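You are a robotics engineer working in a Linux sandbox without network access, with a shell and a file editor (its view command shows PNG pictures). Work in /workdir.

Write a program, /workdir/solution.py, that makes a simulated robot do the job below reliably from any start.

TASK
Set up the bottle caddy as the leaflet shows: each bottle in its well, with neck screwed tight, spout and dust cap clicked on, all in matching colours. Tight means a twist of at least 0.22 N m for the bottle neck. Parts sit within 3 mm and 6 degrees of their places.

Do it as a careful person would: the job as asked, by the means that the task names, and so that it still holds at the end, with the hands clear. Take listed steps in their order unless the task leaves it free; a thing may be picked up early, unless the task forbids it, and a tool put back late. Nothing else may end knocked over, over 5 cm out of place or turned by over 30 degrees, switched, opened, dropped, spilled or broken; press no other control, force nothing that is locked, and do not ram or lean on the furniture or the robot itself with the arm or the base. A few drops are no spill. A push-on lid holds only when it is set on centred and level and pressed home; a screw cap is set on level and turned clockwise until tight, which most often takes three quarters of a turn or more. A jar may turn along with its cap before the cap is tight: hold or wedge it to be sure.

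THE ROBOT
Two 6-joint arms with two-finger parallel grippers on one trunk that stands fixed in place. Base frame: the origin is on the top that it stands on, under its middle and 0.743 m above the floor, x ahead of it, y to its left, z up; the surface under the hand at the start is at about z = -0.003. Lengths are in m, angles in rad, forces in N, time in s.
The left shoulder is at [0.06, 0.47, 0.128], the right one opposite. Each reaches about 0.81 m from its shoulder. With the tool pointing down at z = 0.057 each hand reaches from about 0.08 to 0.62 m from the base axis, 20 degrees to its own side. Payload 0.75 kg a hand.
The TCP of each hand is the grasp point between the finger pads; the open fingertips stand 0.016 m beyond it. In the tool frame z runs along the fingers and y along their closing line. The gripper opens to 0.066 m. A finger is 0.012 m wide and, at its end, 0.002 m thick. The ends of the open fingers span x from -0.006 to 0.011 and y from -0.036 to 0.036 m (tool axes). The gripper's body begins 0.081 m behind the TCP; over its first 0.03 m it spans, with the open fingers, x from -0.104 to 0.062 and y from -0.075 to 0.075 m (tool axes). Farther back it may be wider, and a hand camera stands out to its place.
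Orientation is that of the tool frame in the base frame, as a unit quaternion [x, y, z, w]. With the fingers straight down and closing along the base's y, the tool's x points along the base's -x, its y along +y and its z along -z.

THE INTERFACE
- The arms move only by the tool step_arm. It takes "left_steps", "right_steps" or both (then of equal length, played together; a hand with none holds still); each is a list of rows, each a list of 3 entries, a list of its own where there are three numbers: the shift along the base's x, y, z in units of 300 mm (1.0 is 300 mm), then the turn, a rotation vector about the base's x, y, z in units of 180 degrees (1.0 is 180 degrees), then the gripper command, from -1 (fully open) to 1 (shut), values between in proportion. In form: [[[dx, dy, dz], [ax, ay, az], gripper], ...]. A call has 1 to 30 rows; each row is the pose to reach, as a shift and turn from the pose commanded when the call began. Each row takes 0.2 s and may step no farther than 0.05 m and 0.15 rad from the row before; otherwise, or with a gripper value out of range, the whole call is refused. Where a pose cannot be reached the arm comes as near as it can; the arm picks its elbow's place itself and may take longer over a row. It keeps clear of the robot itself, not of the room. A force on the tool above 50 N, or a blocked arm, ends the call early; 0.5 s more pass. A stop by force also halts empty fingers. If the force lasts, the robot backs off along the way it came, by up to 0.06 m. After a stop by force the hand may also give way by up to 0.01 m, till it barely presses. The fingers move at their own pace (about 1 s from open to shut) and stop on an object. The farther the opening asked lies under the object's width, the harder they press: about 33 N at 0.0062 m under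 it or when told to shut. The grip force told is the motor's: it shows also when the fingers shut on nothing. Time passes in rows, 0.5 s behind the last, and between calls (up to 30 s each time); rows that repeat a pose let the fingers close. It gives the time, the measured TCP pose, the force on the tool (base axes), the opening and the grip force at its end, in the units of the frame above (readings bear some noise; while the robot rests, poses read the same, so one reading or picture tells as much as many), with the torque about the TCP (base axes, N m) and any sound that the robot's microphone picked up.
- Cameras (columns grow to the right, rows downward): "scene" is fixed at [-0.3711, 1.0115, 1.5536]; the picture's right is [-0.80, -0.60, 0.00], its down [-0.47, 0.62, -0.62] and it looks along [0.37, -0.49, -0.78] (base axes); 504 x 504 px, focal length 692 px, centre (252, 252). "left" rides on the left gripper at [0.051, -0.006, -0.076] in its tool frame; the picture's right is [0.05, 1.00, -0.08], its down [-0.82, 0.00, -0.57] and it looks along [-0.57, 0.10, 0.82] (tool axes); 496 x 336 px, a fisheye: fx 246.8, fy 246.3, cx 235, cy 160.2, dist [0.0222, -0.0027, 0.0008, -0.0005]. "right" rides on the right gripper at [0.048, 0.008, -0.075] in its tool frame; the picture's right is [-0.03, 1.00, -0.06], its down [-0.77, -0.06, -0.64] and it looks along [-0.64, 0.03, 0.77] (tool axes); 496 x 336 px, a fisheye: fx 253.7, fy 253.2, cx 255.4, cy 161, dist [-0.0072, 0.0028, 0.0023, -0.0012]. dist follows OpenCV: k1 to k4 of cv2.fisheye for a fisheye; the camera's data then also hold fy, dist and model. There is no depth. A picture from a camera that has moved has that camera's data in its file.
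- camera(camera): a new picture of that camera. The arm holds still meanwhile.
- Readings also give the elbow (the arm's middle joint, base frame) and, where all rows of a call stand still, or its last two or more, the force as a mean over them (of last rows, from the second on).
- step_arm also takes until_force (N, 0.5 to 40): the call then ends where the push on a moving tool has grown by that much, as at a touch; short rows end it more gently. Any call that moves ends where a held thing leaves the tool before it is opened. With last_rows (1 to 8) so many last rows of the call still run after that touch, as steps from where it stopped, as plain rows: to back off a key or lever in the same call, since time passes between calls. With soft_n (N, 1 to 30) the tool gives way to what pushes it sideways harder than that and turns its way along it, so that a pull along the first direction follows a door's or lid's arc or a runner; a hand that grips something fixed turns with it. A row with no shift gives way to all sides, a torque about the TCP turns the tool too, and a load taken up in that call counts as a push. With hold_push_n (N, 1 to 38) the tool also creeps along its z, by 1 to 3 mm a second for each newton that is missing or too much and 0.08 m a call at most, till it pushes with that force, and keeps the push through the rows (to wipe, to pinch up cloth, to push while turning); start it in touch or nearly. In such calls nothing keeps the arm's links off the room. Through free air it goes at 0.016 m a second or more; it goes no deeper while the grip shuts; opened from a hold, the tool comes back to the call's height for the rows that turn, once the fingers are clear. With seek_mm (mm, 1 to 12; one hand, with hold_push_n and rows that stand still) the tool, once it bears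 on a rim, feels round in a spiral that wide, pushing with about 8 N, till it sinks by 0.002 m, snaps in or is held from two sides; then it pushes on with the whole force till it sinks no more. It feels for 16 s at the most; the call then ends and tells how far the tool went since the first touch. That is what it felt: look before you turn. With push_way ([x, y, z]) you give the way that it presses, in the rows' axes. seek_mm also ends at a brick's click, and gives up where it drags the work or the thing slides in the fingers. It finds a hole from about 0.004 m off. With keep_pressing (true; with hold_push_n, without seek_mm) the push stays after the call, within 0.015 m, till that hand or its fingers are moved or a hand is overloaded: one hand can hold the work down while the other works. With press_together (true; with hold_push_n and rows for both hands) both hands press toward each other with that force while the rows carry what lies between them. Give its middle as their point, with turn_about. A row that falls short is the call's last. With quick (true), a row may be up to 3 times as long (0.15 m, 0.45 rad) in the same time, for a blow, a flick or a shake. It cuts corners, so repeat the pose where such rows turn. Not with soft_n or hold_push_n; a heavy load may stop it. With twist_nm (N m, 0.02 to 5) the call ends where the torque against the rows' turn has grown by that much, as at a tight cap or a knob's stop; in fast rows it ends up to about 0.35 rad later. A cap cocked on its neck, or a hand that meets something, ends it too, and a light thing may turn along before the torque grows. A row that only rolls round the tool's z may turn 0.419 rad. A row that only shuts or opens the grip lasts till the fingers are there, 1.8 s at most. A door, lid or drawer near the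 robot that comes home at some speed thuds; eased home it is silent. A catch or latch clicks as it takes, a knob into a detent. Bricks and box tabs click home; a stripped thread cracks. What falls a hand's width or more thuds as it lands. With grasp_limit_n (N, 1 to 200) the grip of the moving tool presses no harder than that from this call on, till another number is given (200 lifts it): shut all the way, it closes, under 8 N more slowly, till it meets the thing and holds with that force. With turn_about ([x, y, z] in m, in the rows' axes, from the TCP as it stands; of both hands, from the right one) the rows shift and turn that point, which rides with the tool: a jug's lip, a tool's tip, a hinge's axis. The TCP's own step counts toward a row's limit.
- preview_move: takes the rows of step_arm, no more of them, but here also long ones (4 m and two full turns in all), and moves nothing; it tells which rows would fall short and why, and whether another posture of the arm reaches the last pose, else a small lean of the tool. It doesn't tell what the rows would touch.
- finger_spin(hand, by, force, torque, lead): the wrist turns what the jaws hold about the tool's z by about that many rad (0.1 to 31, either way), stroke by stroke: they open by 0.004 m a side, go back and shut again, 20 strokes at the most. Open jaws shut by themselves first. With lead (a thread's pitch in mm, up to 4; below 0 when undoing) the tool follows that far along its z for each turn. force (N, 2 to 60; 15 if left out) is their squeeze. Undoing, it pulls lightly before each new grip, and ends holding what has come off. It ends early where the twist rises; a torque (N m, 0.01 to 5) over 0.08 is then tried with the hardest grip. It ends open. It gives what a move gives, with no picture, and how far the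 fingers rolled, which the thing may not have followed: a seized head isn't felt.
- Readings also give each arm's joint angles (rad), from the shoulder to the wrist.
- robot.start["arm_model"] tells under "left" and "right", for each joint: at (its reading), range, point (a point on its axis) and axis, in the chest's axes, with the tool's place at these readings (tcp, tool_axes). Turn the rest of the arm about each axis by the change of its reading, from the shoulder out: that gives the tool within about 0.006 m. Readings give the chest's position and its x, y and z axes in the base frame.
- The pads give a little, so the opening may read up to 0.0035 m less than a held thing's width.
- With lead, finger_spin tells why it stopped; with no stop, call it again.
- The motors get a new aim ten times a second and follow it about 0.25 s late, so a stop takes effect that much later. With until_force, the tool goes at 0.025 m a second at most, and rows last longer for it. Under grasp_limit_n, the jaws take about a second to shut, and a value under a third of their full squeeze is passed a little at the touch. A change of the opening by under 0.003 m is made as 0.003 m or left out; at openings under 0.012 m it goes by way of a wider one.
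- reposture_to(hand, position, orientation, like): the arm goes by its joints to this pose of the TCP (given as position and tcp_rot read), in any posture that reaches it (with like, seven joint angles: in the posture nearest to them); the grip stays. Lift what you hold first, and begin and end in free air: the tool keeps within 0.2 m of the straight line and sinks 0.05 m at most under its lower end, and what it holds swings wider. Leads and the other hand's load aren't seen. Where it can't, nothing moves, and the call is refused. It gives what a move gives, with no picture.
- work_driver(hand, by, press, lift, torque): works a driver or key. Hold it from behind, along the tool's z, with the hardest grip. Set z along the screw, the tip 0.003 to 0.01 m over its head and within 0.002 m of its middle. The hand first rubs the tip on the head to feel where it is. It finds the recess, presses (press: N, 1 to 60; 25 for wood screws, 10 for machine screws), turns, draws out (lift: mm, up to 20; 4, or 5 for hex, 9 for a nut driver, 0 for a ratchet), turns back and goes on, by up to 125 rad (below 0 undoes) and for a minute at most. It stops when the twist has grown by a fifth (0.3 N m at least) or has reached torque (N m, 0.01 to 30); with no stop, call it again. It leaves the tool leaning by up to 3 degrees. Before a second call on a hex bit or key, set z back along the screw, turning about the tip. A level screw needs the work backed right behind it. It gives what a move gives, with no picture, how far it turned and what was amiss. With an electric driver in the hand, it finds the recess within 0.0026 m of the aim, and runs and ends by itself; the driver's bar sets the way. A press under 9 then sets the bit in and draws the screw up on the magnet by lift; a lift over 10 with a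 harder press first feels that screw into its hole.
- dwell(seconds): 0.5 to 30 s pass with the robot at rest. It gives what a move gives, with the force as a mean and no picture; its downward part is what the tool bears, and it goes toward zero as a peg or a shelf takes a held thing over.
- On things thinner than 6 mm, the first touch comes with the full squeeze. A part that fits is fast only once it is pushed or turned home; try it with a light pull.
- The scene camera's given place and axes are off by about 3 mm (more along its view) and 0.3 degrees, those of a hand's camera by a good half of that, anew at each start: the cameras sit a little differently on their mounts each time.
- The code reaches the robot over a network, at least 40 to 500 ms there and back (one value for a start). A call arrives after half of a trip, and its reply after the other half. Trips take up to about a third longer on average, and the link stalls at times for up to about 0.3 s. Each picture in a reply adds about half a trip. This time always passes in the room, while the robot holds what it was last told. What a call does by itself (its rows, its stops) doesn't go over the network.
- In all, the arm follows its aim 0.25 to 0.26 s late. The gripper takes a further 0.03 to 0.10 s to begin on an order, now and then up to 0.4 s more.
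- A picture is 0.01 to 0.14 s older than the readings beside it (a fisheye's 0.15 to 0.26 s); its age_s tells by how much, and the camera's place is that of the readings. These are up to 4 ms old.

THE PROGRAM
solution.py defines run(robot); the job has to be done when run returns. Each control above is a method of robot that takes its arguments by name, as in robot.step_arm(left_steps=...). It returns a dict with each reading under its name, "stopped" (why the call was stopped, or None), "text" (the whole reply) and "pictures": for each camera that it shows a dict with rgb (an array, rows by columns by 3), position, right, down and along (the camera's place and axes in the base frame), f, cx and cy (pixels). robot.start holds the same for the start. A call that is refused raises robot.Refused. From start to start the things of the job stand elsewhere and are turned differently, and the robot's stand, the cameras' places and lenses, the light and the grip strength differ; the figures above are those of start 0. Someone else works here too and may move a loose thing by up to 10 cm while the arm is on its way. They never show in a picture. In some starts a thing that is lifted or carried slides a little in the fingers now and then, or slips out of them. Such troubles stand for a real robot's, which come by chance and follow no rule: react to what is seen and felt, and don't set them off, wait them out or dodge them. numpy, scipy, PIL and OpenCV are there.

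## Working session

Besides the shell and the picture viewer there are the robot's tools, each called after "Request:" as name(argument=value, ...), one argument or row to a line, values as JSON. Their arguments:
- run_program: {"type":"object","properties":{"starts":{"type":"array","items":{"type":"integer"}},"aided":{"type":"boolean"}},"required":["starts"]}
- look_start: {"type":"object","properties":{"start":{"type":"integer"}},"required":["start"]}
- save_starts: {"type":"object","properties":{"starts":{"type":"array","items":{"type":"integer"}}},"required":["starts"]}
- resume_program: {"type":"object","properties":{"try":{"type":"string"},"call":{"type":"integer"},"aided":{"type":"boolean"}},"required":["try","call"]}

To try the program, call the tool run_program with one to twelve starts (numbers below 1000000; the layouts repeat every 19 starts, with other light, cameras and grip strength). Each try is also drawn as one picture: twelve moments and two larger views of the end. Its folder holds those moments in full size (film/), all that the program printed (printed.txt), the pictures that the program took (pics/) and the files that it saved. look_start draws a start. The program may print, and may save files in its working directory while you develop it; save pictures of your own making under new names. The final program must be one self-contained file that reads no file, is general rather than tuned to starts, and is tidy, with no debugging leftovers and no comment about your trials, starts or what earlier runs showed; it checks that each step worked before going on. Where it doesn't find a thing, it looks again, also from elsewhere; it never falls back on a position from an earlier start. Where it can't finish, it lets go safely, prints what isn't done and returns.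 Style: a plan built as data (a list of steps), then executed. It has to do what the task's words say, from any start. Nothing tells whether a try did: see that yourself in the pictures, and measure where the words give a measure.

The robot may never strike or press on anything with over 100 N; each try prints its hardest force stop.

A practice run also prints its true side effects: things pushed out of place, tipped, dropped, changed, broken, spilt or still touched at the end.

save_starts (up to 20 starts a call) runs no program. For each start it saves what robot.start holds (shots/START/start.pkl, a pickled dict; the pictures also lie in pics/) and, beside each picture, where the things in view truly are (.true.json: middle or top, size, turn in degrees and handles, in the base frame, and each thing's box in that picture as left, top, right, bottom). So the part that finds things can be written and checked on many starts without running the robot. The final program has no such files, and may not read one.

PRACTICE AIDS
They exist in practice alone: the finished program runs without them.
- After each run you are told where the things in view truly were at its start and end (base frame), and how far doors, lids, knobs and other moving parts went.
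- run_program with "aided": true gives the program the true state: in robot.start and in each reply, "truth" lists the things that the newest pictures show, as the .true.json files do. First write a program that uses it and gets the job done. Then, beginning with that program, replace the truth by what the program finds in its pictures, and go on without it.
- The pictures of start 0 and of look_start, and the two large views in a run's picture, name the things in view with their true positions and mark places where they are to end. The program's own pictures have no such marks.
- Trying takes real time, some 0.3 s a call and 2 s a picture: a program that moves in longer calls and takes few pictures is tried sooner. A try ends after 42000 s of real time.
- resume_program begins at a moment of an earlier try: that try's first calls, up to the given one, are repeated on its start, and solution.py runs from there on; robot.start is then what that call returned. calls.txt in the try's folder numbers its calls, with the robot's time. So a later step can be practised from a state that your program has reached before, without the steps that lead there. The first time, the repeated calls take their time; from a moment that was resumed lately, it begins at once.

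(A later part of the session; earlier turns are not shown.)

```bash
cd /workdir && ls && wc -l src/* && cat src/00_head.py src/10_geom.py src/15_shapes.py
```

```text
build.py
dev_tail.py
dv.py
exp
lib0.py
pics
py
runs
shots
solution.py
src
start0
v
   24 src/00_head.py
   82 src/10_geom.py
  165 src/15_shapes.py
  216 src/20_arm.py
   91 src/30_view.py
   93 src/40_calib.py
   86 src/45_sight.py
  102 src/55_parts.py
  149 src/57_room.py
   43 src/60_hands.py
 1051 total
"""Sets up the bottle caddy: bottles, necks, spouts, dust caps and the jigger, in the leaflet's order.

The hand cameras first survey the table. Those pictures calibrate the arms and give a model of the
furniture and the parts. Each step of PLAN is then planned in that model, guided by close-up
pictures, and checked before the next one begins.
"""
import itertools
from collections import namedtuple

import cv2
import numpy as np
from scipy.optimize import linear_sum_assignment
from scipy.sparse import coo_matrix
from scipy.sparse.csgraph import connected_components, dijkstra
from scipy.spatial import ConvexHull
from scipy.spatial.transform import Rotation

MM, DEG = 1e-3, np.pi / 180
X, Y, Z = np.eye(3)
COLOURS = ("green", "orange", "red", "yellow")


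class Setback(Exception):
    """A step did not work out; it may be tried again."""
# ---------------------------------------------------------------- geometry
# A pose is a 4 x 4 matrix; most functions also take stacks of them.

def length(v):
    return np.linalg.norm(v, axis=-1)


def unit(v):
    v = np.asarray(v, float)
    return v / (length(v)[..., None] + 1e-12)


def dot(a, b):
    return np.sum(a * b, axis=-1)


def heading(angle):
    return np.stack([np.cos(angle), np.sin(angle), np.zeros(np.shape(angle))], -1)


def pose(rotation, position):
    shape = np.broadcast_shapes(np.shape(rotation)[:-2], np.shape(position)[:-1])
    out = np.zeros(shape + (4, 4))
    out[..., :3, :3], out[..., :3, 3], out[..., 3, 3] = rotation, position, 1
    return out


def shift(vector):
    return pose(np.eye(3), np.asarray(vector, float))


def turn(axis, angle=1.0):
    vector = np.asarray(axis, float) * np.asarray(angle, float)[..., None]
    matrix = Rotation.from_rotvec(vector.reshape(-1, 3)).as_matrix()
    return pose(matrix.reshape(vector.shape + (3,)), np.zeros(3))


def frame(z, y, position):
    """The pose whose z axis is z and whose y axis is as near to y as can be."""
    z, y = np.broadcast_arrays(unit(z), y)
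    x = unit(np.cross(y, z))
    return pose(np.stack([x, np.cross(z, x), z], -1), position)


def inverse(a):
    back = np.swapaxes(a[..., :3, :3], -1, -2)
    return pose(back, -(back @ a[..., :3, 3:])[..., 0])


def carry(a, points):
    """Points given in the frame a, in the frame that a is given in."""
    return points @ np.swapaxes(a[..., :3, :3], -1, -2) + (a[..., None, :3, 3] if np.ndim(points) > 1 else a[..., :3, 3])


def nudged(a, step):
    """The pose a, shifted and turned along its own axes by a 6-vector."""
    return a @ shift(step[..., :3]) @ turn(step[..., 3:])


def gap(a, b):
    """Shift and rotation vector, in base axes, that lead from pose b to pose a."""
    spin = a[..., :3, :3] @ np.swapaxes(b[..., :3, :3], -1, -2)
    return a[..., :3, 3] - b[..., :3, 3], Rotation.from_matrix(spin).as_rotvec()


def between(a, b, count):
    """Poses along the straight way from a to b, both included."""
    move, spin = gap(b, a)
    share = np.linspace(0, 1, count)
    return pose(turn(spin, share)[:, :3, :3] @ a[:3, :3], a[:3, 3] + share[:, None] * move)


def solve(residuals, start, spread, scales, noise):
    """Robust Gauss-Newton. Each unknown has a prior of 0 +- spread; residuals gives one row a measurement."""
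    x = np.array(start, float)
    for scale in scales:
        miss = residuals(x)
        weight = 1 / (1 + dot(miss, miss) / scale ** 2)[:, None] / noise
        slope = np.stack([((residuals(x + d) - miss) * weight).ravel() / 1e-6 for d in np.eye(len(x)) * 1e-6], 1)
        normal = slope.T @ slope + np.diag(1 / np.square(spread))
        x -= np.linalg.solve(normal, slope.T @ (miss * weight).ravel() + x / np.square(spread))
    return x
# ---------------------------------------------------------------- shapes
# A shape is a set of convex pieces, in mm at the nominal size. A piece runs between two level sections;
# a section is a rounded rectangle: x, y, z of its middle, the straight half sides a, b and the radius r.

COMPASS = heading(np.arange(24) * 15 * DEG)
FINE_COMPASS, MID_COMPASS = heading((np.arange(73) + [[0], [0.5]]) * 5 * DEG)


def section(z, r=0, a=0, b=0, x=0, y=0):
    return [x, y, z, a, b, r]


def lathe(*profile, x=0):
    """The pieces of a round thing, from pairs of height and radius."""
    return [[section(*low, x=x), section(*high, x=x)] for low, high in zip(profile, profile[1:]) if high[0] > low[0]]


def block(a, b, low, high, r=0, x=0, y=0):
    return [[section(z, r, a - r, b - r, x, y) for z in (low, high)]]


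def breadth(sections, ways):
    """How far each section stands out along each level direction."""
    return sections[..., :2] @ ways[:, :2].T + sections[..., 3:5] @ np.abs(ways[:, :2]).T + sections[..., 5:]


def rim(sections, ways):
    """The point of each section that stands out farthest along its direction."""
    return sections[..., :3] + sections[..., 3:] * np.sign(ways) + sections[..., 5:] * ways


def spaced(corners, step):
    """Evenly spaced points along a line through the corners, each with the line's direction."""
    run = np.append(0, np.cumsum(length(np.diff(corners, axis=0))))
    count = max(1, round(run[-1] / step))
    marks = (np.arange(count)[:, None] + [0.5, 0.4, 0.6]) * run[-1] / count
    points = np.stack([np.interp(marks, run, column) for column in np.transpose(corners)], -1)
    return np.hstack([points[:, 0], unit(points[:, 2] - points[:, 1])])


def entry(planes, eye, rays, grown=0.0):
    """How far each ray runs till it enters each convex piece; infinite where it misses."""
    height, rate = planes[..., :3] @ eye + planes[..., 3] - grown, planes[..., :3] @ rays.T + 1e-12
    reach = -height[..., None] / rate
    near, far = np.where(rate < 0, reach, 0).max(1), np.where(rate > 0, reach, np.inf).min(1)
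    return np.where(near < far, near, np.inf)


class Shape:
    """Coloured and plain pieces, and the creases that show besides their outlines."""

    def __init__(self, coloured=(), plain=(), creases=(), step=3.0):
        self.pieces, self.step = np.array([*coloured, *plain], float) * MM, step * MM
        self.coloured = np.arange(len(self.pieces)) < len(coloured)
        low, high = self.pieces[:, 0], self.pieces[:, 1]
        flare = (breadth(high, COMPASS) - breadth(low, COMPASS)) / (high - low)[:, 2:3]
        walls = np.dstack([COMPASS - flare[..., None] * Z, flare * low[:, 2:3] - breadth(low, COMPASS)])
        ends = [[[0, 0, -1, bottom], [0, 0, 1, -top]] for bottom, top in self.pieces[:, :, 2]]
        self.planes = np.hstack([walls / length(walls[..., :3])[..., None], ends])
        sections = np.unique(self.pieces.reshape(-1, 6), axis=0)
        rings = [spaced(rim(ring, MID_COMPASS), self.step) for ring in [*sections, *np.multiply(creases, MM)]]
        self.rings, self.creases = np.vstack(rings), sum(len(ring) for ring in rings[len(sections):])
        self.slant = 1 / np.hypot(1, np.abs(flare).max(1))
        self.points = np.vstack([rim(ring, MID_COMPASS[4::9]) for ring in sections])
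        self.height, self.radius = sections[:, 2].max(), breadth(sections, COMPASS).max()

    def distance(self, points):
        low, high, z = self.pieces[:, 0], self.pieces[:, 1], points[:, 2:]
        level = low + (high - low) * np.clip((z - low[:, 2]) / (high - low)[:, 2], 0, 1)[..., None]
        out = np.abs(points[:, None, :2] - level[..., :2]) - level[..., 3:5]
        aside = (length(out.clip(0)) + out.max(-1).clip(None, 0) - level[..., 5]) * self.slant
        over = np.maximum(low[:, 2] - z, z - high[:, 2])
        return (np.hypot(aside.clip(0), over.clip(0)) + np.maximum(aside, over).clip(None, 0)).min(1)

    def edges(self, eye):
        """Points and directions on all lines that may be edges as seen from the eye; the creases come last."""
        low, high = self.pieces[:, 0], self.pieces[:, 1]
        level = low + (high - low) * (eye[2] - low[:, 2:3]) / (high - low)[:, 2:3]
        piece, k = np.nonzero(np.diff(breadth(level, FINE_COMPASS) > FINE_COMPASS @ eye))
        return np.vstack([spaced(ends, self.step) for ends in rim(self.pieces[piece], MID_COMPASS[k, None])] + [self.rings])


WELLS, RING, WELL_FLOOR, WELL_RIM = -149 + 78.3 * np.arange(4), 160.5, 13.5, 39.0  # along the caddy, and heights
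LABELS = [piece for side in (-23.85, 23.85)
          for piece in block(0.1, 21.15, 9, 79.7, x=side) + block(21.15, 0.1, 9, 79.7, y=side)]
SHAPES = {
    "bottle": Shape(LABELS, block(23.85, 23.85, 0, 86.8) + [[section(86.8, 0, 23.85, 23.85), section(93, 0, 19.5, 19.5)]]
                    + lathe((93, 18.9), (106.4, 18.9)), [section(106.4, 17.65)], 4),
    "neck": Shape(lathe((0, 23.9), (16.4, 24), (16.4, 23.2), (35, 11.5), (46.3, 11.2)), [], [section(46.3, 8.3)]),
    "spout": Shape(lathe((0, 7), (1.2, 7.95), (11.6, 7.95), (11.6, 11.8), (23.3, 11.8)), lathe((23.3, 4.1), (54, 2.45)), step=2),
    "cap": Shape(lathe((0, 7.95), (32.4, 7.9), (33.8, 6.6)), step=2),
    "jigger": Shape(lathe((0, 17.9), (34, 7.4), (86, 20.8)), [], [section(86, 20.4)]),
    "caddy": Shape(block(199, 45, 0, WELL_FLOOR, 9) + [block(34.5, 34.5, WELL_FLOOR, WELL_RIM, x=x)[0] for x in WELLS]
                   + lathe((WELL_FLOOR, 25), (24.5, 25), x=RING), [],
                   [section(WELL_RIM, 0, 34.5, 34.5, x) for x in WELLS] + [section(24.5, 25, x=RING)], 6),
    **{kind: Shape(block(105.5, 25, 0, 13.5, 6) + [lathe((13.5, r), (top, r), x=x)[0] for x in (-81, -27, 27, 81)], step=6)
       for kind, r, top in (("peg rack", 2.6, 28), ("socket rack", 12.5, 21))},
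}


class Thing:
    """A shape at a pose. A part has its foot at the origin and its axis along z."""

    def __init__(self, kind, colour, place, size=1.0, shape=None):
        self.kind, self.colour, self.pose, self.size, self.shape = kind, colour, place, size, shape or SHAPES[kind]

    def __str__(self):
        return f"{self.colour} {self.kind}"

    def at(self, place):
        return Thing(self.kind, self.colour, place, self.size, self.shape)

    def local(self, points):
        return carry(inverse(self.pose), points) / self.size

    def world(self, points):
        return carry(self.pose, points * self.size)

    @property
    def height(self):
        return self.shape.height * self.size

    @property
    def axis(self):
        return self.pose[:3, 2]

    @property
    def centre(self):
        return self.pose[:3, 3] + self.axis * self.height / 2

    @property
    def reach(self):
        return np.hypot(self.shape.radius * self.size, self.height / 2)

    @property
    def bottom(self):
        return self.world(self.shape.rings[:, :3])[:, 2].min()

    def spheres(self):
        """Spheres (x, y, z, radius) that roughly fill a part."""
        radius = min(self.shape.radius, self.shape.height / 2)
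        heights = np.linspace(0.7 * radius, self.shape.height - radius, 4)
        return np.column_stack([self.world(np.outer(heights, Z)), np.full(4, radius * self.size)])

    def entry(self, eye, rays, grown=0.0):
        return entry(self.shape.planes, self.local(eye), rays @ self.pose[:3, :3], grown) * self.size


def clearances(points, radii, things, far=0.04):
    """The least gap between each set of spheres and each thing; big spheres keep a margin of their own."""
    count, radii = points.shape[-2], np.broadcast_to(1.15 * radii, points.shape[:-1]).ravel()
    flat, gaps = points.reshape(-1, 3), np.full((len(things), len(radii) // count), far)
    least, most = np.ascontiguousarray([flat.T - radii - far, flat.T + radii + far])
    for thing, own in zip(things, gaps):
        corners = thing.world(thing.shape.points)
        near = np.flatnonzero(least[2] < corners[:, 2].max())
        for k in (1, 0):
            near = near[(least[k, near] < corners[:, k].max()) & (most[k, near] > corners[:, k].min())]
        if len(near):
            np.minimum.at(own, near // count, thing.shape.distance(thing.local(flat[near])) * thing.size - radii[near])
    return gaps.T.reshape(points.shape[:-2] + (len(things),))


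def clearance(points, radii, things, far=0.04):
    return clearances(points, radii, things, far).min(-1)
```

```bash
cd /workdir && cat src/20_arm.py src/30_view.py src/40_calib.py
```

```text
# ---------------------------------------------------------------- arms

UPPER_ARM, FOREARM, HAND = np.array([0.05955, 0.0, 0.3]), 0.3, 0.19974
FULL_OPENING = 0.066
JOINT_PLAY = np.array([2.8, 10.0, 7.0, 3.5, 4.0, 4.0]) * 1e-3  # how far friction lets a joint trail its aim
JOINT_DROOP = np.array([0.0, 2.5, 2.7, 16.0, 7.0, 0.0]) * 1e-3  # rad for each N m of the arm's own weight
JOINT_LOW = np.array([-2.6, -1.7, 0.38, -2.95, 0.2, -2.98])
JOINT_HIGH = np.array([2.6, 1.19, 3.0, 2.95, 2.16, 2.98])

# The arm's bulk as spheres (x, y, z, radius), in the frames of its links; a finger's from its inner face.
UPPER_BULK = np.array([[0, 0, 170, 35], [0, 0, 230, 35], [10, 0, 290, 45], [60, 0, 300, 52]]) * MM
FORE_BULK = np.array([[0, 0, z, 40] for z in (60, 110, 160, 210, 255)]) * MM
HAND_BULK = np.array([[x, y, -93, 18] for x in (-10, 10) for y in (-60, -30, 0, 30, 60)] + [
    [-14, 0, -115, 36], [-92, 0, -115, 34], [-58, 0, -125, 28], [52, 0, -86, 23], [35, 0, -112, 22],
    [0, 0, -150, 38], [0, 0, -195, 42]]) * MM
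FINGER_BULK = np.array([[x, 1 + 0.23 * up, 16 - up, 1.2 + 0.21 * up] for up in (1.5, 5, 10, 17, 27, 40, 57, 76)
                        for x in (-1 - 0.22 * up, 8 + 0.13 * up)] + [[x, 37, -63, 15] for x in (-10, 14)]) * MM


def hand_bulk(opening):
    finger = FINGER_BULK + [0, opening / 2, 0, 0]
    return np.vstack([HAND_BULK, finger, finger * [1, -1, 1, 1]])


class Link:
    """The connection to the robot, with its newest readings."""

    def __init__(self, robot):
        self.robot, self.reading = robot, robot.start

    def __call__(self, control, **arguments):
        try:
            reply = getattr(self.robot, control)(**arguments)
        except self.robot.Refused as refusal:
            raise Setback(f"{control} was refused: {refusal}") from refusal
        if "left_position" in reply:
            self.reading = reply
        return reply


class Arm:
    """One arm. Joint angles and poses are the true ones: the readings plus the calibrated offsets."""

    def __init__(self, link, side):
        self.link, self.side, self.sign = link, side, 1 if side == "left" else -1
        self.shoulder = np.add(link.reading["chest position"], link.reading["arm_model"][side]["point"][1]).round(3)
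        self.offset, self.footing = np.zeros(6), np.zeros(3)  # errors of the joint readings and the shoulder's place
        self.aim = self.aim_for(self.joints)  # what the motors were last told, as far as is known
        self.opening = FULL_OPENING
        self.load, self.hold = None, None  # the part in the hand, and its pose in the tool frame
        self.told_mount = inverse(self.read_pose()) @ camera_pose(link.reading["pictures"][side])
        self.mount, self.balance = self.told_mount, np.ones(3, np.float32)

    def read(self, name):
        return np.array(self.link.reading[f"{self.side}_{name}"])

    def read_pose(self):
        return pose(Rotation.from_quat(self.read("tcp_rot")).as_matrix(), self.read("position"))

    def read_joints(self):
        told = np.delete(self.read("joint angles"), 2) * [-self.sign, 1, 1, -self.sign, 1, -self.sign]
        solved = self.joints_for(shift(self.footing) @ self.read_pose())
        return (told + solved) / 2 if np.abs(told - solved).max() < 0.02 else told

    @property
    def joints(self):
        return self.read_joints() + self.offset

    @property
    def pose(self):
        return self.tool(self.joints)

    @property
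    def width(self):
        return float(self.read("gripper_width"))

    def links(self, q):
        """Poses of the upper arm, forearm, wrist and tool."""
        upper = shift(self.shoulder + self.footing) @ turn(Z, q[..., 0]) @ turn(Y, q[..., 1])
        fore = upper @ shift(UPPER_ARM) @ turn(Y, q[..., 2])
        wrist = fore @ shift(Z * FOREARM) @ turn(Z, q[..., 3]) @ turn(Y, q[..., 4])
        return upper, fore, wrist, wrist @ turn(Z, q[..., 5]) @ shift(Z * HAND)

    def tool(self, q):
        return self.links(q)[3]

    def bulk(self, q, opening, *loads):
        """Middles and radii of the spheres that fill the arm, the hand and what it holds."""
        upper, fore, _, tool = self.links(q)
        parts = [(upper, UPPER_BULK), (fore, FORE_BULK), (tool, np.vstack([hand_bulk(opening), *loads]))]
        return (np.concatenate([carry(link, spheres[:, :3]) for link, spheres in parts], -2),
                np.concatenate([spheres[:, 3] for _, spheres in parts]))

    def joints_for(self, tool):
        """Elbow-up joint angles; out of reach the elbow is straight, which lies beyond its limit."""
        wrist = tool[..., :3, 3] - HAND * tool[..., :3, 2] - self.shoulder - self.footing
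        span, upper = length(wrist), length(UPPER_ARM)
        waist = np.arctan2(wrist[..., 1], wrist[..., 0])
        slope = np.arctan2(length(wrist[..., :2]), wrist[..., 2])
        rise = np.arccos(np.clip((upper ** 2 + span ** 2 - FOREARM ** 2) / (2 * upper * span), -1, 1))
        fore = slope + np.arccos(np.clip((FOREARM ** 2 + span ** 2 - upper ** 2) / (2 * FOREARM * span), -1, 1))
        lean = slope - rise - np.arctan2(UPPER_ARM[0], UPPER_ARM[2])
        m = turn(Y, -fore) @ turn(Z, -waist) @ tool
        return np.stack([waist, lean, fore - lean, np.arctan2(m[..., 1, 2], m[..., 0, 2]),
                         np.arccos(np.clip(m[..., 2, 2], -1, 1)), np.arctan2(m[..., 2, 1], -m[..., 2, 0])], -1)

    def leeway(self, q):
        """How far, in rad, the joints are from their limits and the wrist from the waist's axis."""
        out = FOREARM * np.sin(q[..., 1] + q[..., 2]) + UPPER_ARM[2] * np.sin(q[..., 1]) + UPPER_ARM[0] * np.cos(q[..., 1])
        return np.minimum(np.minimum(q - JOINT_LOW, JOINT_HIGH - q).min(-1), 4 * (out - 0.1))

    def route(self, goal, room, margin=15 * MM):
        """A path of joint angles to the goal on which room(q) keeps the margin, or as much as its ends have."""
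        ends, rng = np.array([self.joints, goal]), np.random.default_rng(0)
        cramped, lever = room(ends) - 2 * MM, np.array([0.5, 0.5, 0.4, 0.2, 0.2, 0.1])

        def passable(a, b):
            way = np.linspace(a, b, 3 + int(length((b - a) * lever) / 0.02))
            wanted = (cramped + 0.15 * (length((way[:, None] - ends) * lever) - 0.02).clip(0)).min(1)
            return (room(way) > np.minimum(margin, wanted)).all()

        if passable(*ends):
            return ends[1:]
        lifted = [self.joints_for(shift(Z * lift) @ self.tool(ends)) for lift in (0.04, 0.08, 0.13, 0.2)]
        random = np.linspace(*ends, 240) + rng.normal([0, -0.15, -0.1, 0, 0, 0], 0.25, (240, 6)) * rng.uniform(0.4, 2, (240, 1))
        nodes = np.vstack([*lifted, random])
        nodes = np.vstack([ends, nodes[(self.leeway(nodes) > 0) & (room(nodes) > 1.5 * margin)]])
        cost, checked = length((nodes[:, None] - nodes) * lever) + 0.05, set()
        for _ in range(900):
            before = dijkstra(cost, indices=1, return_predecessors=True)[1]
            way = [0]
            while way[-1] not in (1, -9999):
                way.append(before[way[-1]])
            if way[-1] != 1:
                break
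            for a, b in set(zip(way, way[1:])) - checked:
                if not passable(nodes[a], nodes[b]):
                    cost[a, b] = cost[b, a] = 0
                    cost[[a, b]] *= 1.01
                    break
                checked.add((a, b))
            else:
                return nodes[way[1:]]
        raise Setback(f"the {self.side} arm has no free way")

    def jacobian(self, q):
        return np.hstack(gap(self.tool(q + np.eye(6) * 1e-6), self.tool(q))).T / 1e-6

    def aim_for(self, q):
        """The aim that holds the arm's weight at these joint angles."""
        upper, fore, _, tool = self.links(q[..., None, :] + np.eye(7, 6) * 1e-6)
        energy = 7.8 * upper[..., 2, :] @ [0.02, 0, 0.2, 1] + 7.4 * fore[..., 2, :] @ [0, 0, 0.17, 1]
        energy += 7.8 * tool[..., 2, :] @ [0, 0, -0.13, 1]
        return q - self.offset + JOINT_DROOP * (energy[..., :6] - energy[..., 6:]) / 1e-6

    def send(self, aims, **options):
        """Runs the motors through these aims, one row each."""
        for first in range(0, len(aims), 25):
            batch = np.array(aims[first:first + 25])
            moves, spins = gap(self.tool(batch), self.tool(self.aim))
            grip = float(np.clip(1 - 2 * self.opening / FULL_OPENING, -1, 1))
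            rows = [[(m / 0.3).tolist(), (s / np.pi).tolist(), grip] for m, s in zip(moves, spins)]
            reply = self.link("step_arm", **{f"{self.side}_steps": rows}, **options)
            self.aim = batch[-1]
            if reply["stopped"]:
                self.aim = self.read_joints()
                raise Setback(f"the {self.side} arm stopped: {reply['stopped']}")
        return reply

    def glide(self, path, pace=1.0, free=True):
        """Follows a path of joint angles, easing in and out, with each aim ahead by the joint's play."""
        path = np.vstack([self.joints, path])
        path = np.vstack([np.linspace(a, b, 2 + int(np.abs(b - a).max() / 0.05))[:-1]
                          for a, b in zip(path, path[1:])] + [path[-1]])
        tools = self.tool(path)
        moves, spins = gap(tools[1:], tools[:-1])
        rows = np.max([length(moves) / 0.036, length(spins) / 0.115, np.abs(np.diff(path, axis=0)).max(1) / 0.18], 0)
        way = np.append(0, np.cumsum(rows + 1e-9))
        for count in itertools.count(2):
            k = np.arange(count)
            speed = np.minimum(pace, np.minimum(0.35 * (k + 1), 0.04 * 2.2 ** np.minimum(k[::-1], 9)))
            if speed.sum() >= way[-1]:
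                break
        marks = np.append(0, np.cumsum(speed)) / speed.sum() * way[-1]
        stops = np.stack([np.interp(marks, way, column) for column in path.T], 1)
        aims = self.aim_for(stops)
        lead = np.clip(self.aim - aims[0], -JOINT_PLAY, JOINT_PLAY)
        excess = self.aim - aims[0] - lead
        for k in range(1, len(stops)):
            lead = np.clip(lead + 6 * (stops[k] - stops[k - 1]), -JOINT_PLAY, JOINT_PLAY)
            aims[k] += lead + excess * max(0, 1 - k / min(count, 4))
        self.send([*aims[1:], aims[-1]])
        if free:
            move, spin = gap(self.pose, tools[-1])
            told = self.tool(self.aim)
            self.aim = self.joints_for(pose(turn(0.8 * spin)[:3, :3] @ told[:3, :3], told[:3, 3] + 0.8 * move))
        note("        glide", count, (gap(self.pose, tools[-1])[0] / MM).round(1), ((self.joints - path[-1]) * 1e3).round(1))

    def line(self, goal, pace=0.5, free=True):
        """Takes the tool straight to a pose; free tells that it will touch nothing."""
        path = self.joints_for(between(self.pose, goal, 9))
        if self.leeway(path[1:]).min() < min(-0.1, self.leeway(path[0])) or np.abs(np.diff(path, axis=0)).max() > 0.5:
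            raise Setback(f"the {self.side} arm cannot go straight to a pose")
        self.glide(path[1:], pace, free)

    def settle(self, goal, within=0.8 * MM):
        """Works off what friction and sag have left between the tool and a nearby pose."""
        for _ in range(6):
            move, spin = gap(goal, self.pose)
            if length(move) < within and length(spin) < 15 * within:
                break
            self.line(goal, 0.2)

    def grip(self, opening, **options):
        self.opening = opening
        self.send([self.aim] * 2, **options)
# ---------------------------------------------------------------- pictures

def wedge(*levels):
    """The planes round some rectangles, each given as z, least and most x, least and most y in mm."""
    corners = [[x, y, z] for z, *sides in levels for x in sides[:2] for y in sides[2:]]
    return np.resize(np.unique(ConvexHull(np.multiply(corners, MM)).equations.round(6), axis=0), (12, 4))


FINGER = np.array([wedge((16, -2, 9, 0, 2), (-30, -20, 21, 3, 21), (-62, -32, 32, 5, 33)),
                   wedge((-46, -24, 27, 20, 52), (-85, -24, 27, 5, 52)),
                   wedge((-77, -45, 20, -40, 80), (-105, -120, 20, -40, 80))])


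def camera_pose(picture):
    axes = np.column_stack([picture["right"], picture["down"], picture["along"]])
    return pose(Rotation.from_matrix(axes).as_matrix(), picture["position"])


class View:
    """A hand camera's picture, with the arm's state when it was taken."""

    def __init__(self, arm, picture):
        self.arm, self.rgb, self.width = arm, picture["rgb"], arm.width
        self.focal = np.array([picture["f"], picture["fy"]])
        self.centre = np.array([picture["cx"], picture["cy"]]) - 0.5
        self.lens = np.append(np.array(picture["dist"])[::-1], 1)
        self.reading = arm.joints_for(shift(arm.footing) @ camera_pose(picture) @ inverse(arm.told_mount))
        self.patches = {}
        self.place()

    def place(self):
        self.tool = self.arm.tool(self.reading + self.arm.offset)
        self.pose = self.tool @ self.arm.mount

    @property
    def eye(self):
        return self.pose[:3, 3]

    def pixels(self, local):
        """Where points given in the camera's frame show."""
        radius = length(local[..., :2]) + 1e-12
        angle = np.arctan2(radius, local[..., 2])
        bent = angle * np.polyval(self.lens, np.minimum(angle, 1.3) ** 2)
        return local[..., :2] * (bent / radius)[..., None] * self.focal + self.centre

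    def project(self, points):
        return self.pixels((points - self.eye) @ self.pose[:3, :3])

    def bearings(self, pixels):
        """Unit rays through pixels, in the camera's frame."""
        flat = (pixels - self.centre) / self.focal
        angle = bent = length(flat) + 1e-12
        for _ in range(4):
            angle = bent / np.polyval(self.lens, np.minimum(angle, 1.3) ** 2)
        return np.concatenate([flat * (np.sin(angle) / bent)[..., None], np.cos(angle)[..., None]], -1)

    def rays(self, pixels):
        return self.bearings(pixels) @ self.pose[:3, :3].T

    def in_field(self, pixels, margin=2):
        inside = ((pixels > margin) & (pixels < np.array(self.rgb.shape[1::-1]) - 1 - margin)).all(-1)
        return inside & (length((pixels - self.centre) / self.focal) < 1.04)

    def to_fingers(self, rays, grown=0.5 * MM):
        """How far each ray runs till it meets the camera's own gripper."""
        eye, rays = self.arm.mount[:3, 3], rays @ self.tool[:3, :3]
        return np.min([entry(FINGER, eye * mirror - Y * self.width / 2, rays * mirror, grown).min(0)
                       for mirror in ([1, 1, 1], [1, -1, 1])], 0)

    def sees(self, points, things=(), grown=1.5 * MM):
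        """Which points are in the picture, with neither the fingers nor these things in front of them."""
        rays, distance = unit(points - self.eye), length(points - self.eye)
        seen = self.in_field(self.project(points))
        seen[seen] = self.to_fingers(rays[seen]) > distance[seen]
        for thing in things:
            near = seen & (length(np.cross(rays, thing.centre - self.eye)) < thing.reach)
            if near.any():
                seen[near] = thing.entry(self.eye, rays[near], grown).min(0) > distance[near]
        return seen

    def clear_mask(self):
        rows, columns = np.indices(self.rgb.shape[:2])[:, 2::4, 2::4]
        pixels = np.column_stack([columns.ravel(), rows.ravel()])
        clear = self.in_field(pixels, 0) & np.isinf(self.to_fingers(self.rays(pixels), 2 * MM))
        return np.kron(clear.reshape(rows.shape), np.ones((4, 4), np.uint8))

    def colours(self, pixels):
        """The white-balanced colours at any pixels, whole or not."""
        flat = np.resize(pixels.astype(np.float32), (pixels.size // 2048 + 1, 1024, 2))
        found = cv2.remap(self.rgb, flat, None, cv2.INTER_LINEAR, borderMode=cv2.BORDER_REPLICATE)
        return found.reshape(-1, 3)[:pixels.size // 2].reshape(pixels.shape[:-1] + (3,)) * self.arm.balance
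# ---------------------------------------------------------------- calibration

def match_features(views):
    """Picture number and bearing of every feature, and the pairs of features that look alike."""
    sift = cv2.SIFT_create(nfeatures=900, contrastThreshold=0.012, enable_precise_upscale=True)
    bearings, looks = [], []
    for view in views:
        keys, look = sift.detectAndCompute(cv2.cvtColor(view.rgb, cv2.COLOR_RGB2GRAY), view.clear_mask())
        look = np.zeros((0, 128), np.float32) if look is None else look
        bearings.append(view.bearings(np.array([key.pt for key in keys]).reshape(-1, 2)))
        looks.append(np.sqrt(look / (look.sum(1, keepdims=True) + 1e-9)))
    first = np.cumsum([0] + [len(look) for look in looks])
    pairs = []
    for i, j in itertools.combinations([k for k, look in enumerate(looks) if len(look) > 1], 2):
        unlike = 1 - looks[i] @ looks[j].T
        best, nearest = unlike.argmin(1), np.partition(unlike, 1, axis=1)
        good = np.flatnonzero((nearest[:, 0] < 0.6 * nearest[:, 1]) & (unlike.argmin(0)[best] == np.arange(len(best))))
        pairs.append(np.column_stack([good + first[i], best[good] + first[j]]))
    return np.repeat(np.arange(len(views)), np.diff(first)), np.vstack(bearings), np.vstack(pairs)


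def intersect(eyes, rays, track):
    """The point nearest to the rays of each track, and by what angle each ray misses its point."""
    across = np.eye(3) - rays[:, :, None] * rays[:, None, :]
    gather = coo_matrix((np.ones(len(track)), (track, np.arange(len(track))))).tocsr()
    normal = (gather @ across.reshape(-1, 9)).reshape(-1, 3, 3) + 1e-9 * np.eye(3)
    points = np.linalg.solve(normal, (gather @ dot(across, eyes[:, None]))[..., None])[..., 0]
    return points, unit(points[track] - eyes) - rays


def mount_from_fingertips(arm, views):
    """The camera's mount, shifted so that the corners of the open fingertips lie where the pictures show them."""
    view, inward = views[0], np.array([1, -1])
    tips = np.array([8.3, 0, 16]) * MM - np.outer(inward, Y) * (np.mean([v.width for v in views]) / 2 + 0.25 * MM)
    patch = np.stack(np.meshgrid(*[np.arange(-24, 24, 0.25)] * 2), -1)
    corners = []
    for expected, way in zip(view.pixels(carry(inverse(arm.told_mount), tips)), inward):
        grey = cv2.GaussianBlur(np.mean([v.colours(expected + patch).mean(2) for v in views], 0), (0, 0), 1)
        finger = patch[grey < np.percentile(grey, [2, 70]).mean()]
        corners.append(expected + finger[np.argsort(finger @ [way, -1])[-6:]].mean(0))
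    step = solve(lambda x: view.pixels(carry(inverse(shift(x) @ arm.told_mount), tips)) - corners,
                 np.zeros(3), [3 * MM] * 3, [100] * 3, 0.3)
    note("tips", (step / MM).round(1), (view.pixels(carry(inverse(shift(step) @ arm.told_mount), tips)) - corners).ravel().round(1))
    return shift(step) @ arm.told_mount


def calibrate(arms, views):
    """Finds the joint offsets and camera mounts under which the pictures agree. Returns the points seen."""
    source, bearings, pairs = match_features(views)
    owner = np.array([arms.index(view.arm) for view in views])
    readings = np.array([view.reading for view in views])
    spread = np.tile(np.r_[np.array([0.7, 0.7, 0.7, 4, 3, 3]) * DEG, [0.05 * MM] * 3, [0.3 * DEG] * 3, [2 * MM] * 3], 2)
    mounts = [mount_from_fingertips(arm, [view for view in views if view.arm is arm]) for arm in arms]

    def sights(x, features):
        cameras = np.empty((len(views), 4, 4))
        for k, (arm, own) in enumerate(zip(arms, x.reshape(2, 15))):
            tools = shift(own[12:] - arm.footing) @ arm.tool(readings[owner == k] + own[:6])
            cameras[owner == k] = nudged(tools, own[6:12]) @ mounts[k]
        cameras = cameras[source[features]]
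        return cameras[:, :3, 3], dot(cameras[:, :3, :3], bearings[features, None])

    def skew_miss(x):
        (eye_a, ray_a), (eye_b, ray_b) = sights(x, pairs[:, 0]), sights(x, pairs[:, 1])
        base = unit(eye_b - eye_a)
        side_a, side_b = np.cross(base, ray_a), np.cross(base, ray_b)
        return (dot(side_a, ray_b) / np.sqrt(dot(side_a, side_a) + dot(side_b, side_b) + 1e-9))[:, None]

    def agreeing(x, limit):
        points, miss = intersect(*sights(x, pairs.ravel()), np.arange(pairs.size) // 2)
        return pairs[(length(miss).reshape(-1, 2).max(1) < limit) & (length(points) < 2)]

    x = np.zeros(30)
    pairs = agreeing(x, 8 * DEG)
    x = solve(skew_miss, x, spread, np.geomspace(0.08, 0.003, 12), 0.004)
    pairs = agreeing(x, 0.006)
    label = connected_components(coo_matrix((np.ones(len(pairs)), pairs.T), (len(source),) * 2), directed=False)[1]
    features = np.unique(pairs)
    for limit in (0.03, 0.008, 0.005):
        track = np.unique(label[features], return_inverse=True)[1]
        features = features[length(intersect(*sights(x, features), track)[1]) < limit]
        features = features[np.bincount(label[features])[label[features]] > 1]
        if len(features) < 300:
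            raise Setback("the pictures show too little to calibrate the arms")
        track = np.unique(label[features], return_inverse=True)[1]
        x = solve(lambda x: intersect(*sights(x, features), track)[1], x, spread, [0.003] * 2, 0.003)
    for arm, own, mount in zip(arms, x.reshape(2, 15), mounts):
        arm.offset, arm.mount, arm.footing = own[:6], nudged(np.eye(4), own[6:12]) @ mount, own[12:]
    for view in views:
        view.place()
    points, miss = intersect(*sights(x, features), track)
    note("calib", len(pairs), (owner[source[pairs[:, 0]]] != owner[source[pairs[:, 1]]]).sum(), len(features), np.median(length(miss)) * 230, "\n", (x.reshape(2, 15) / np.r_[[DEG] * 6, [MM] * 3, [DEG] * 3, [MM] * 3]).round(2))
    return points[np.bincount(track) > 2]
```

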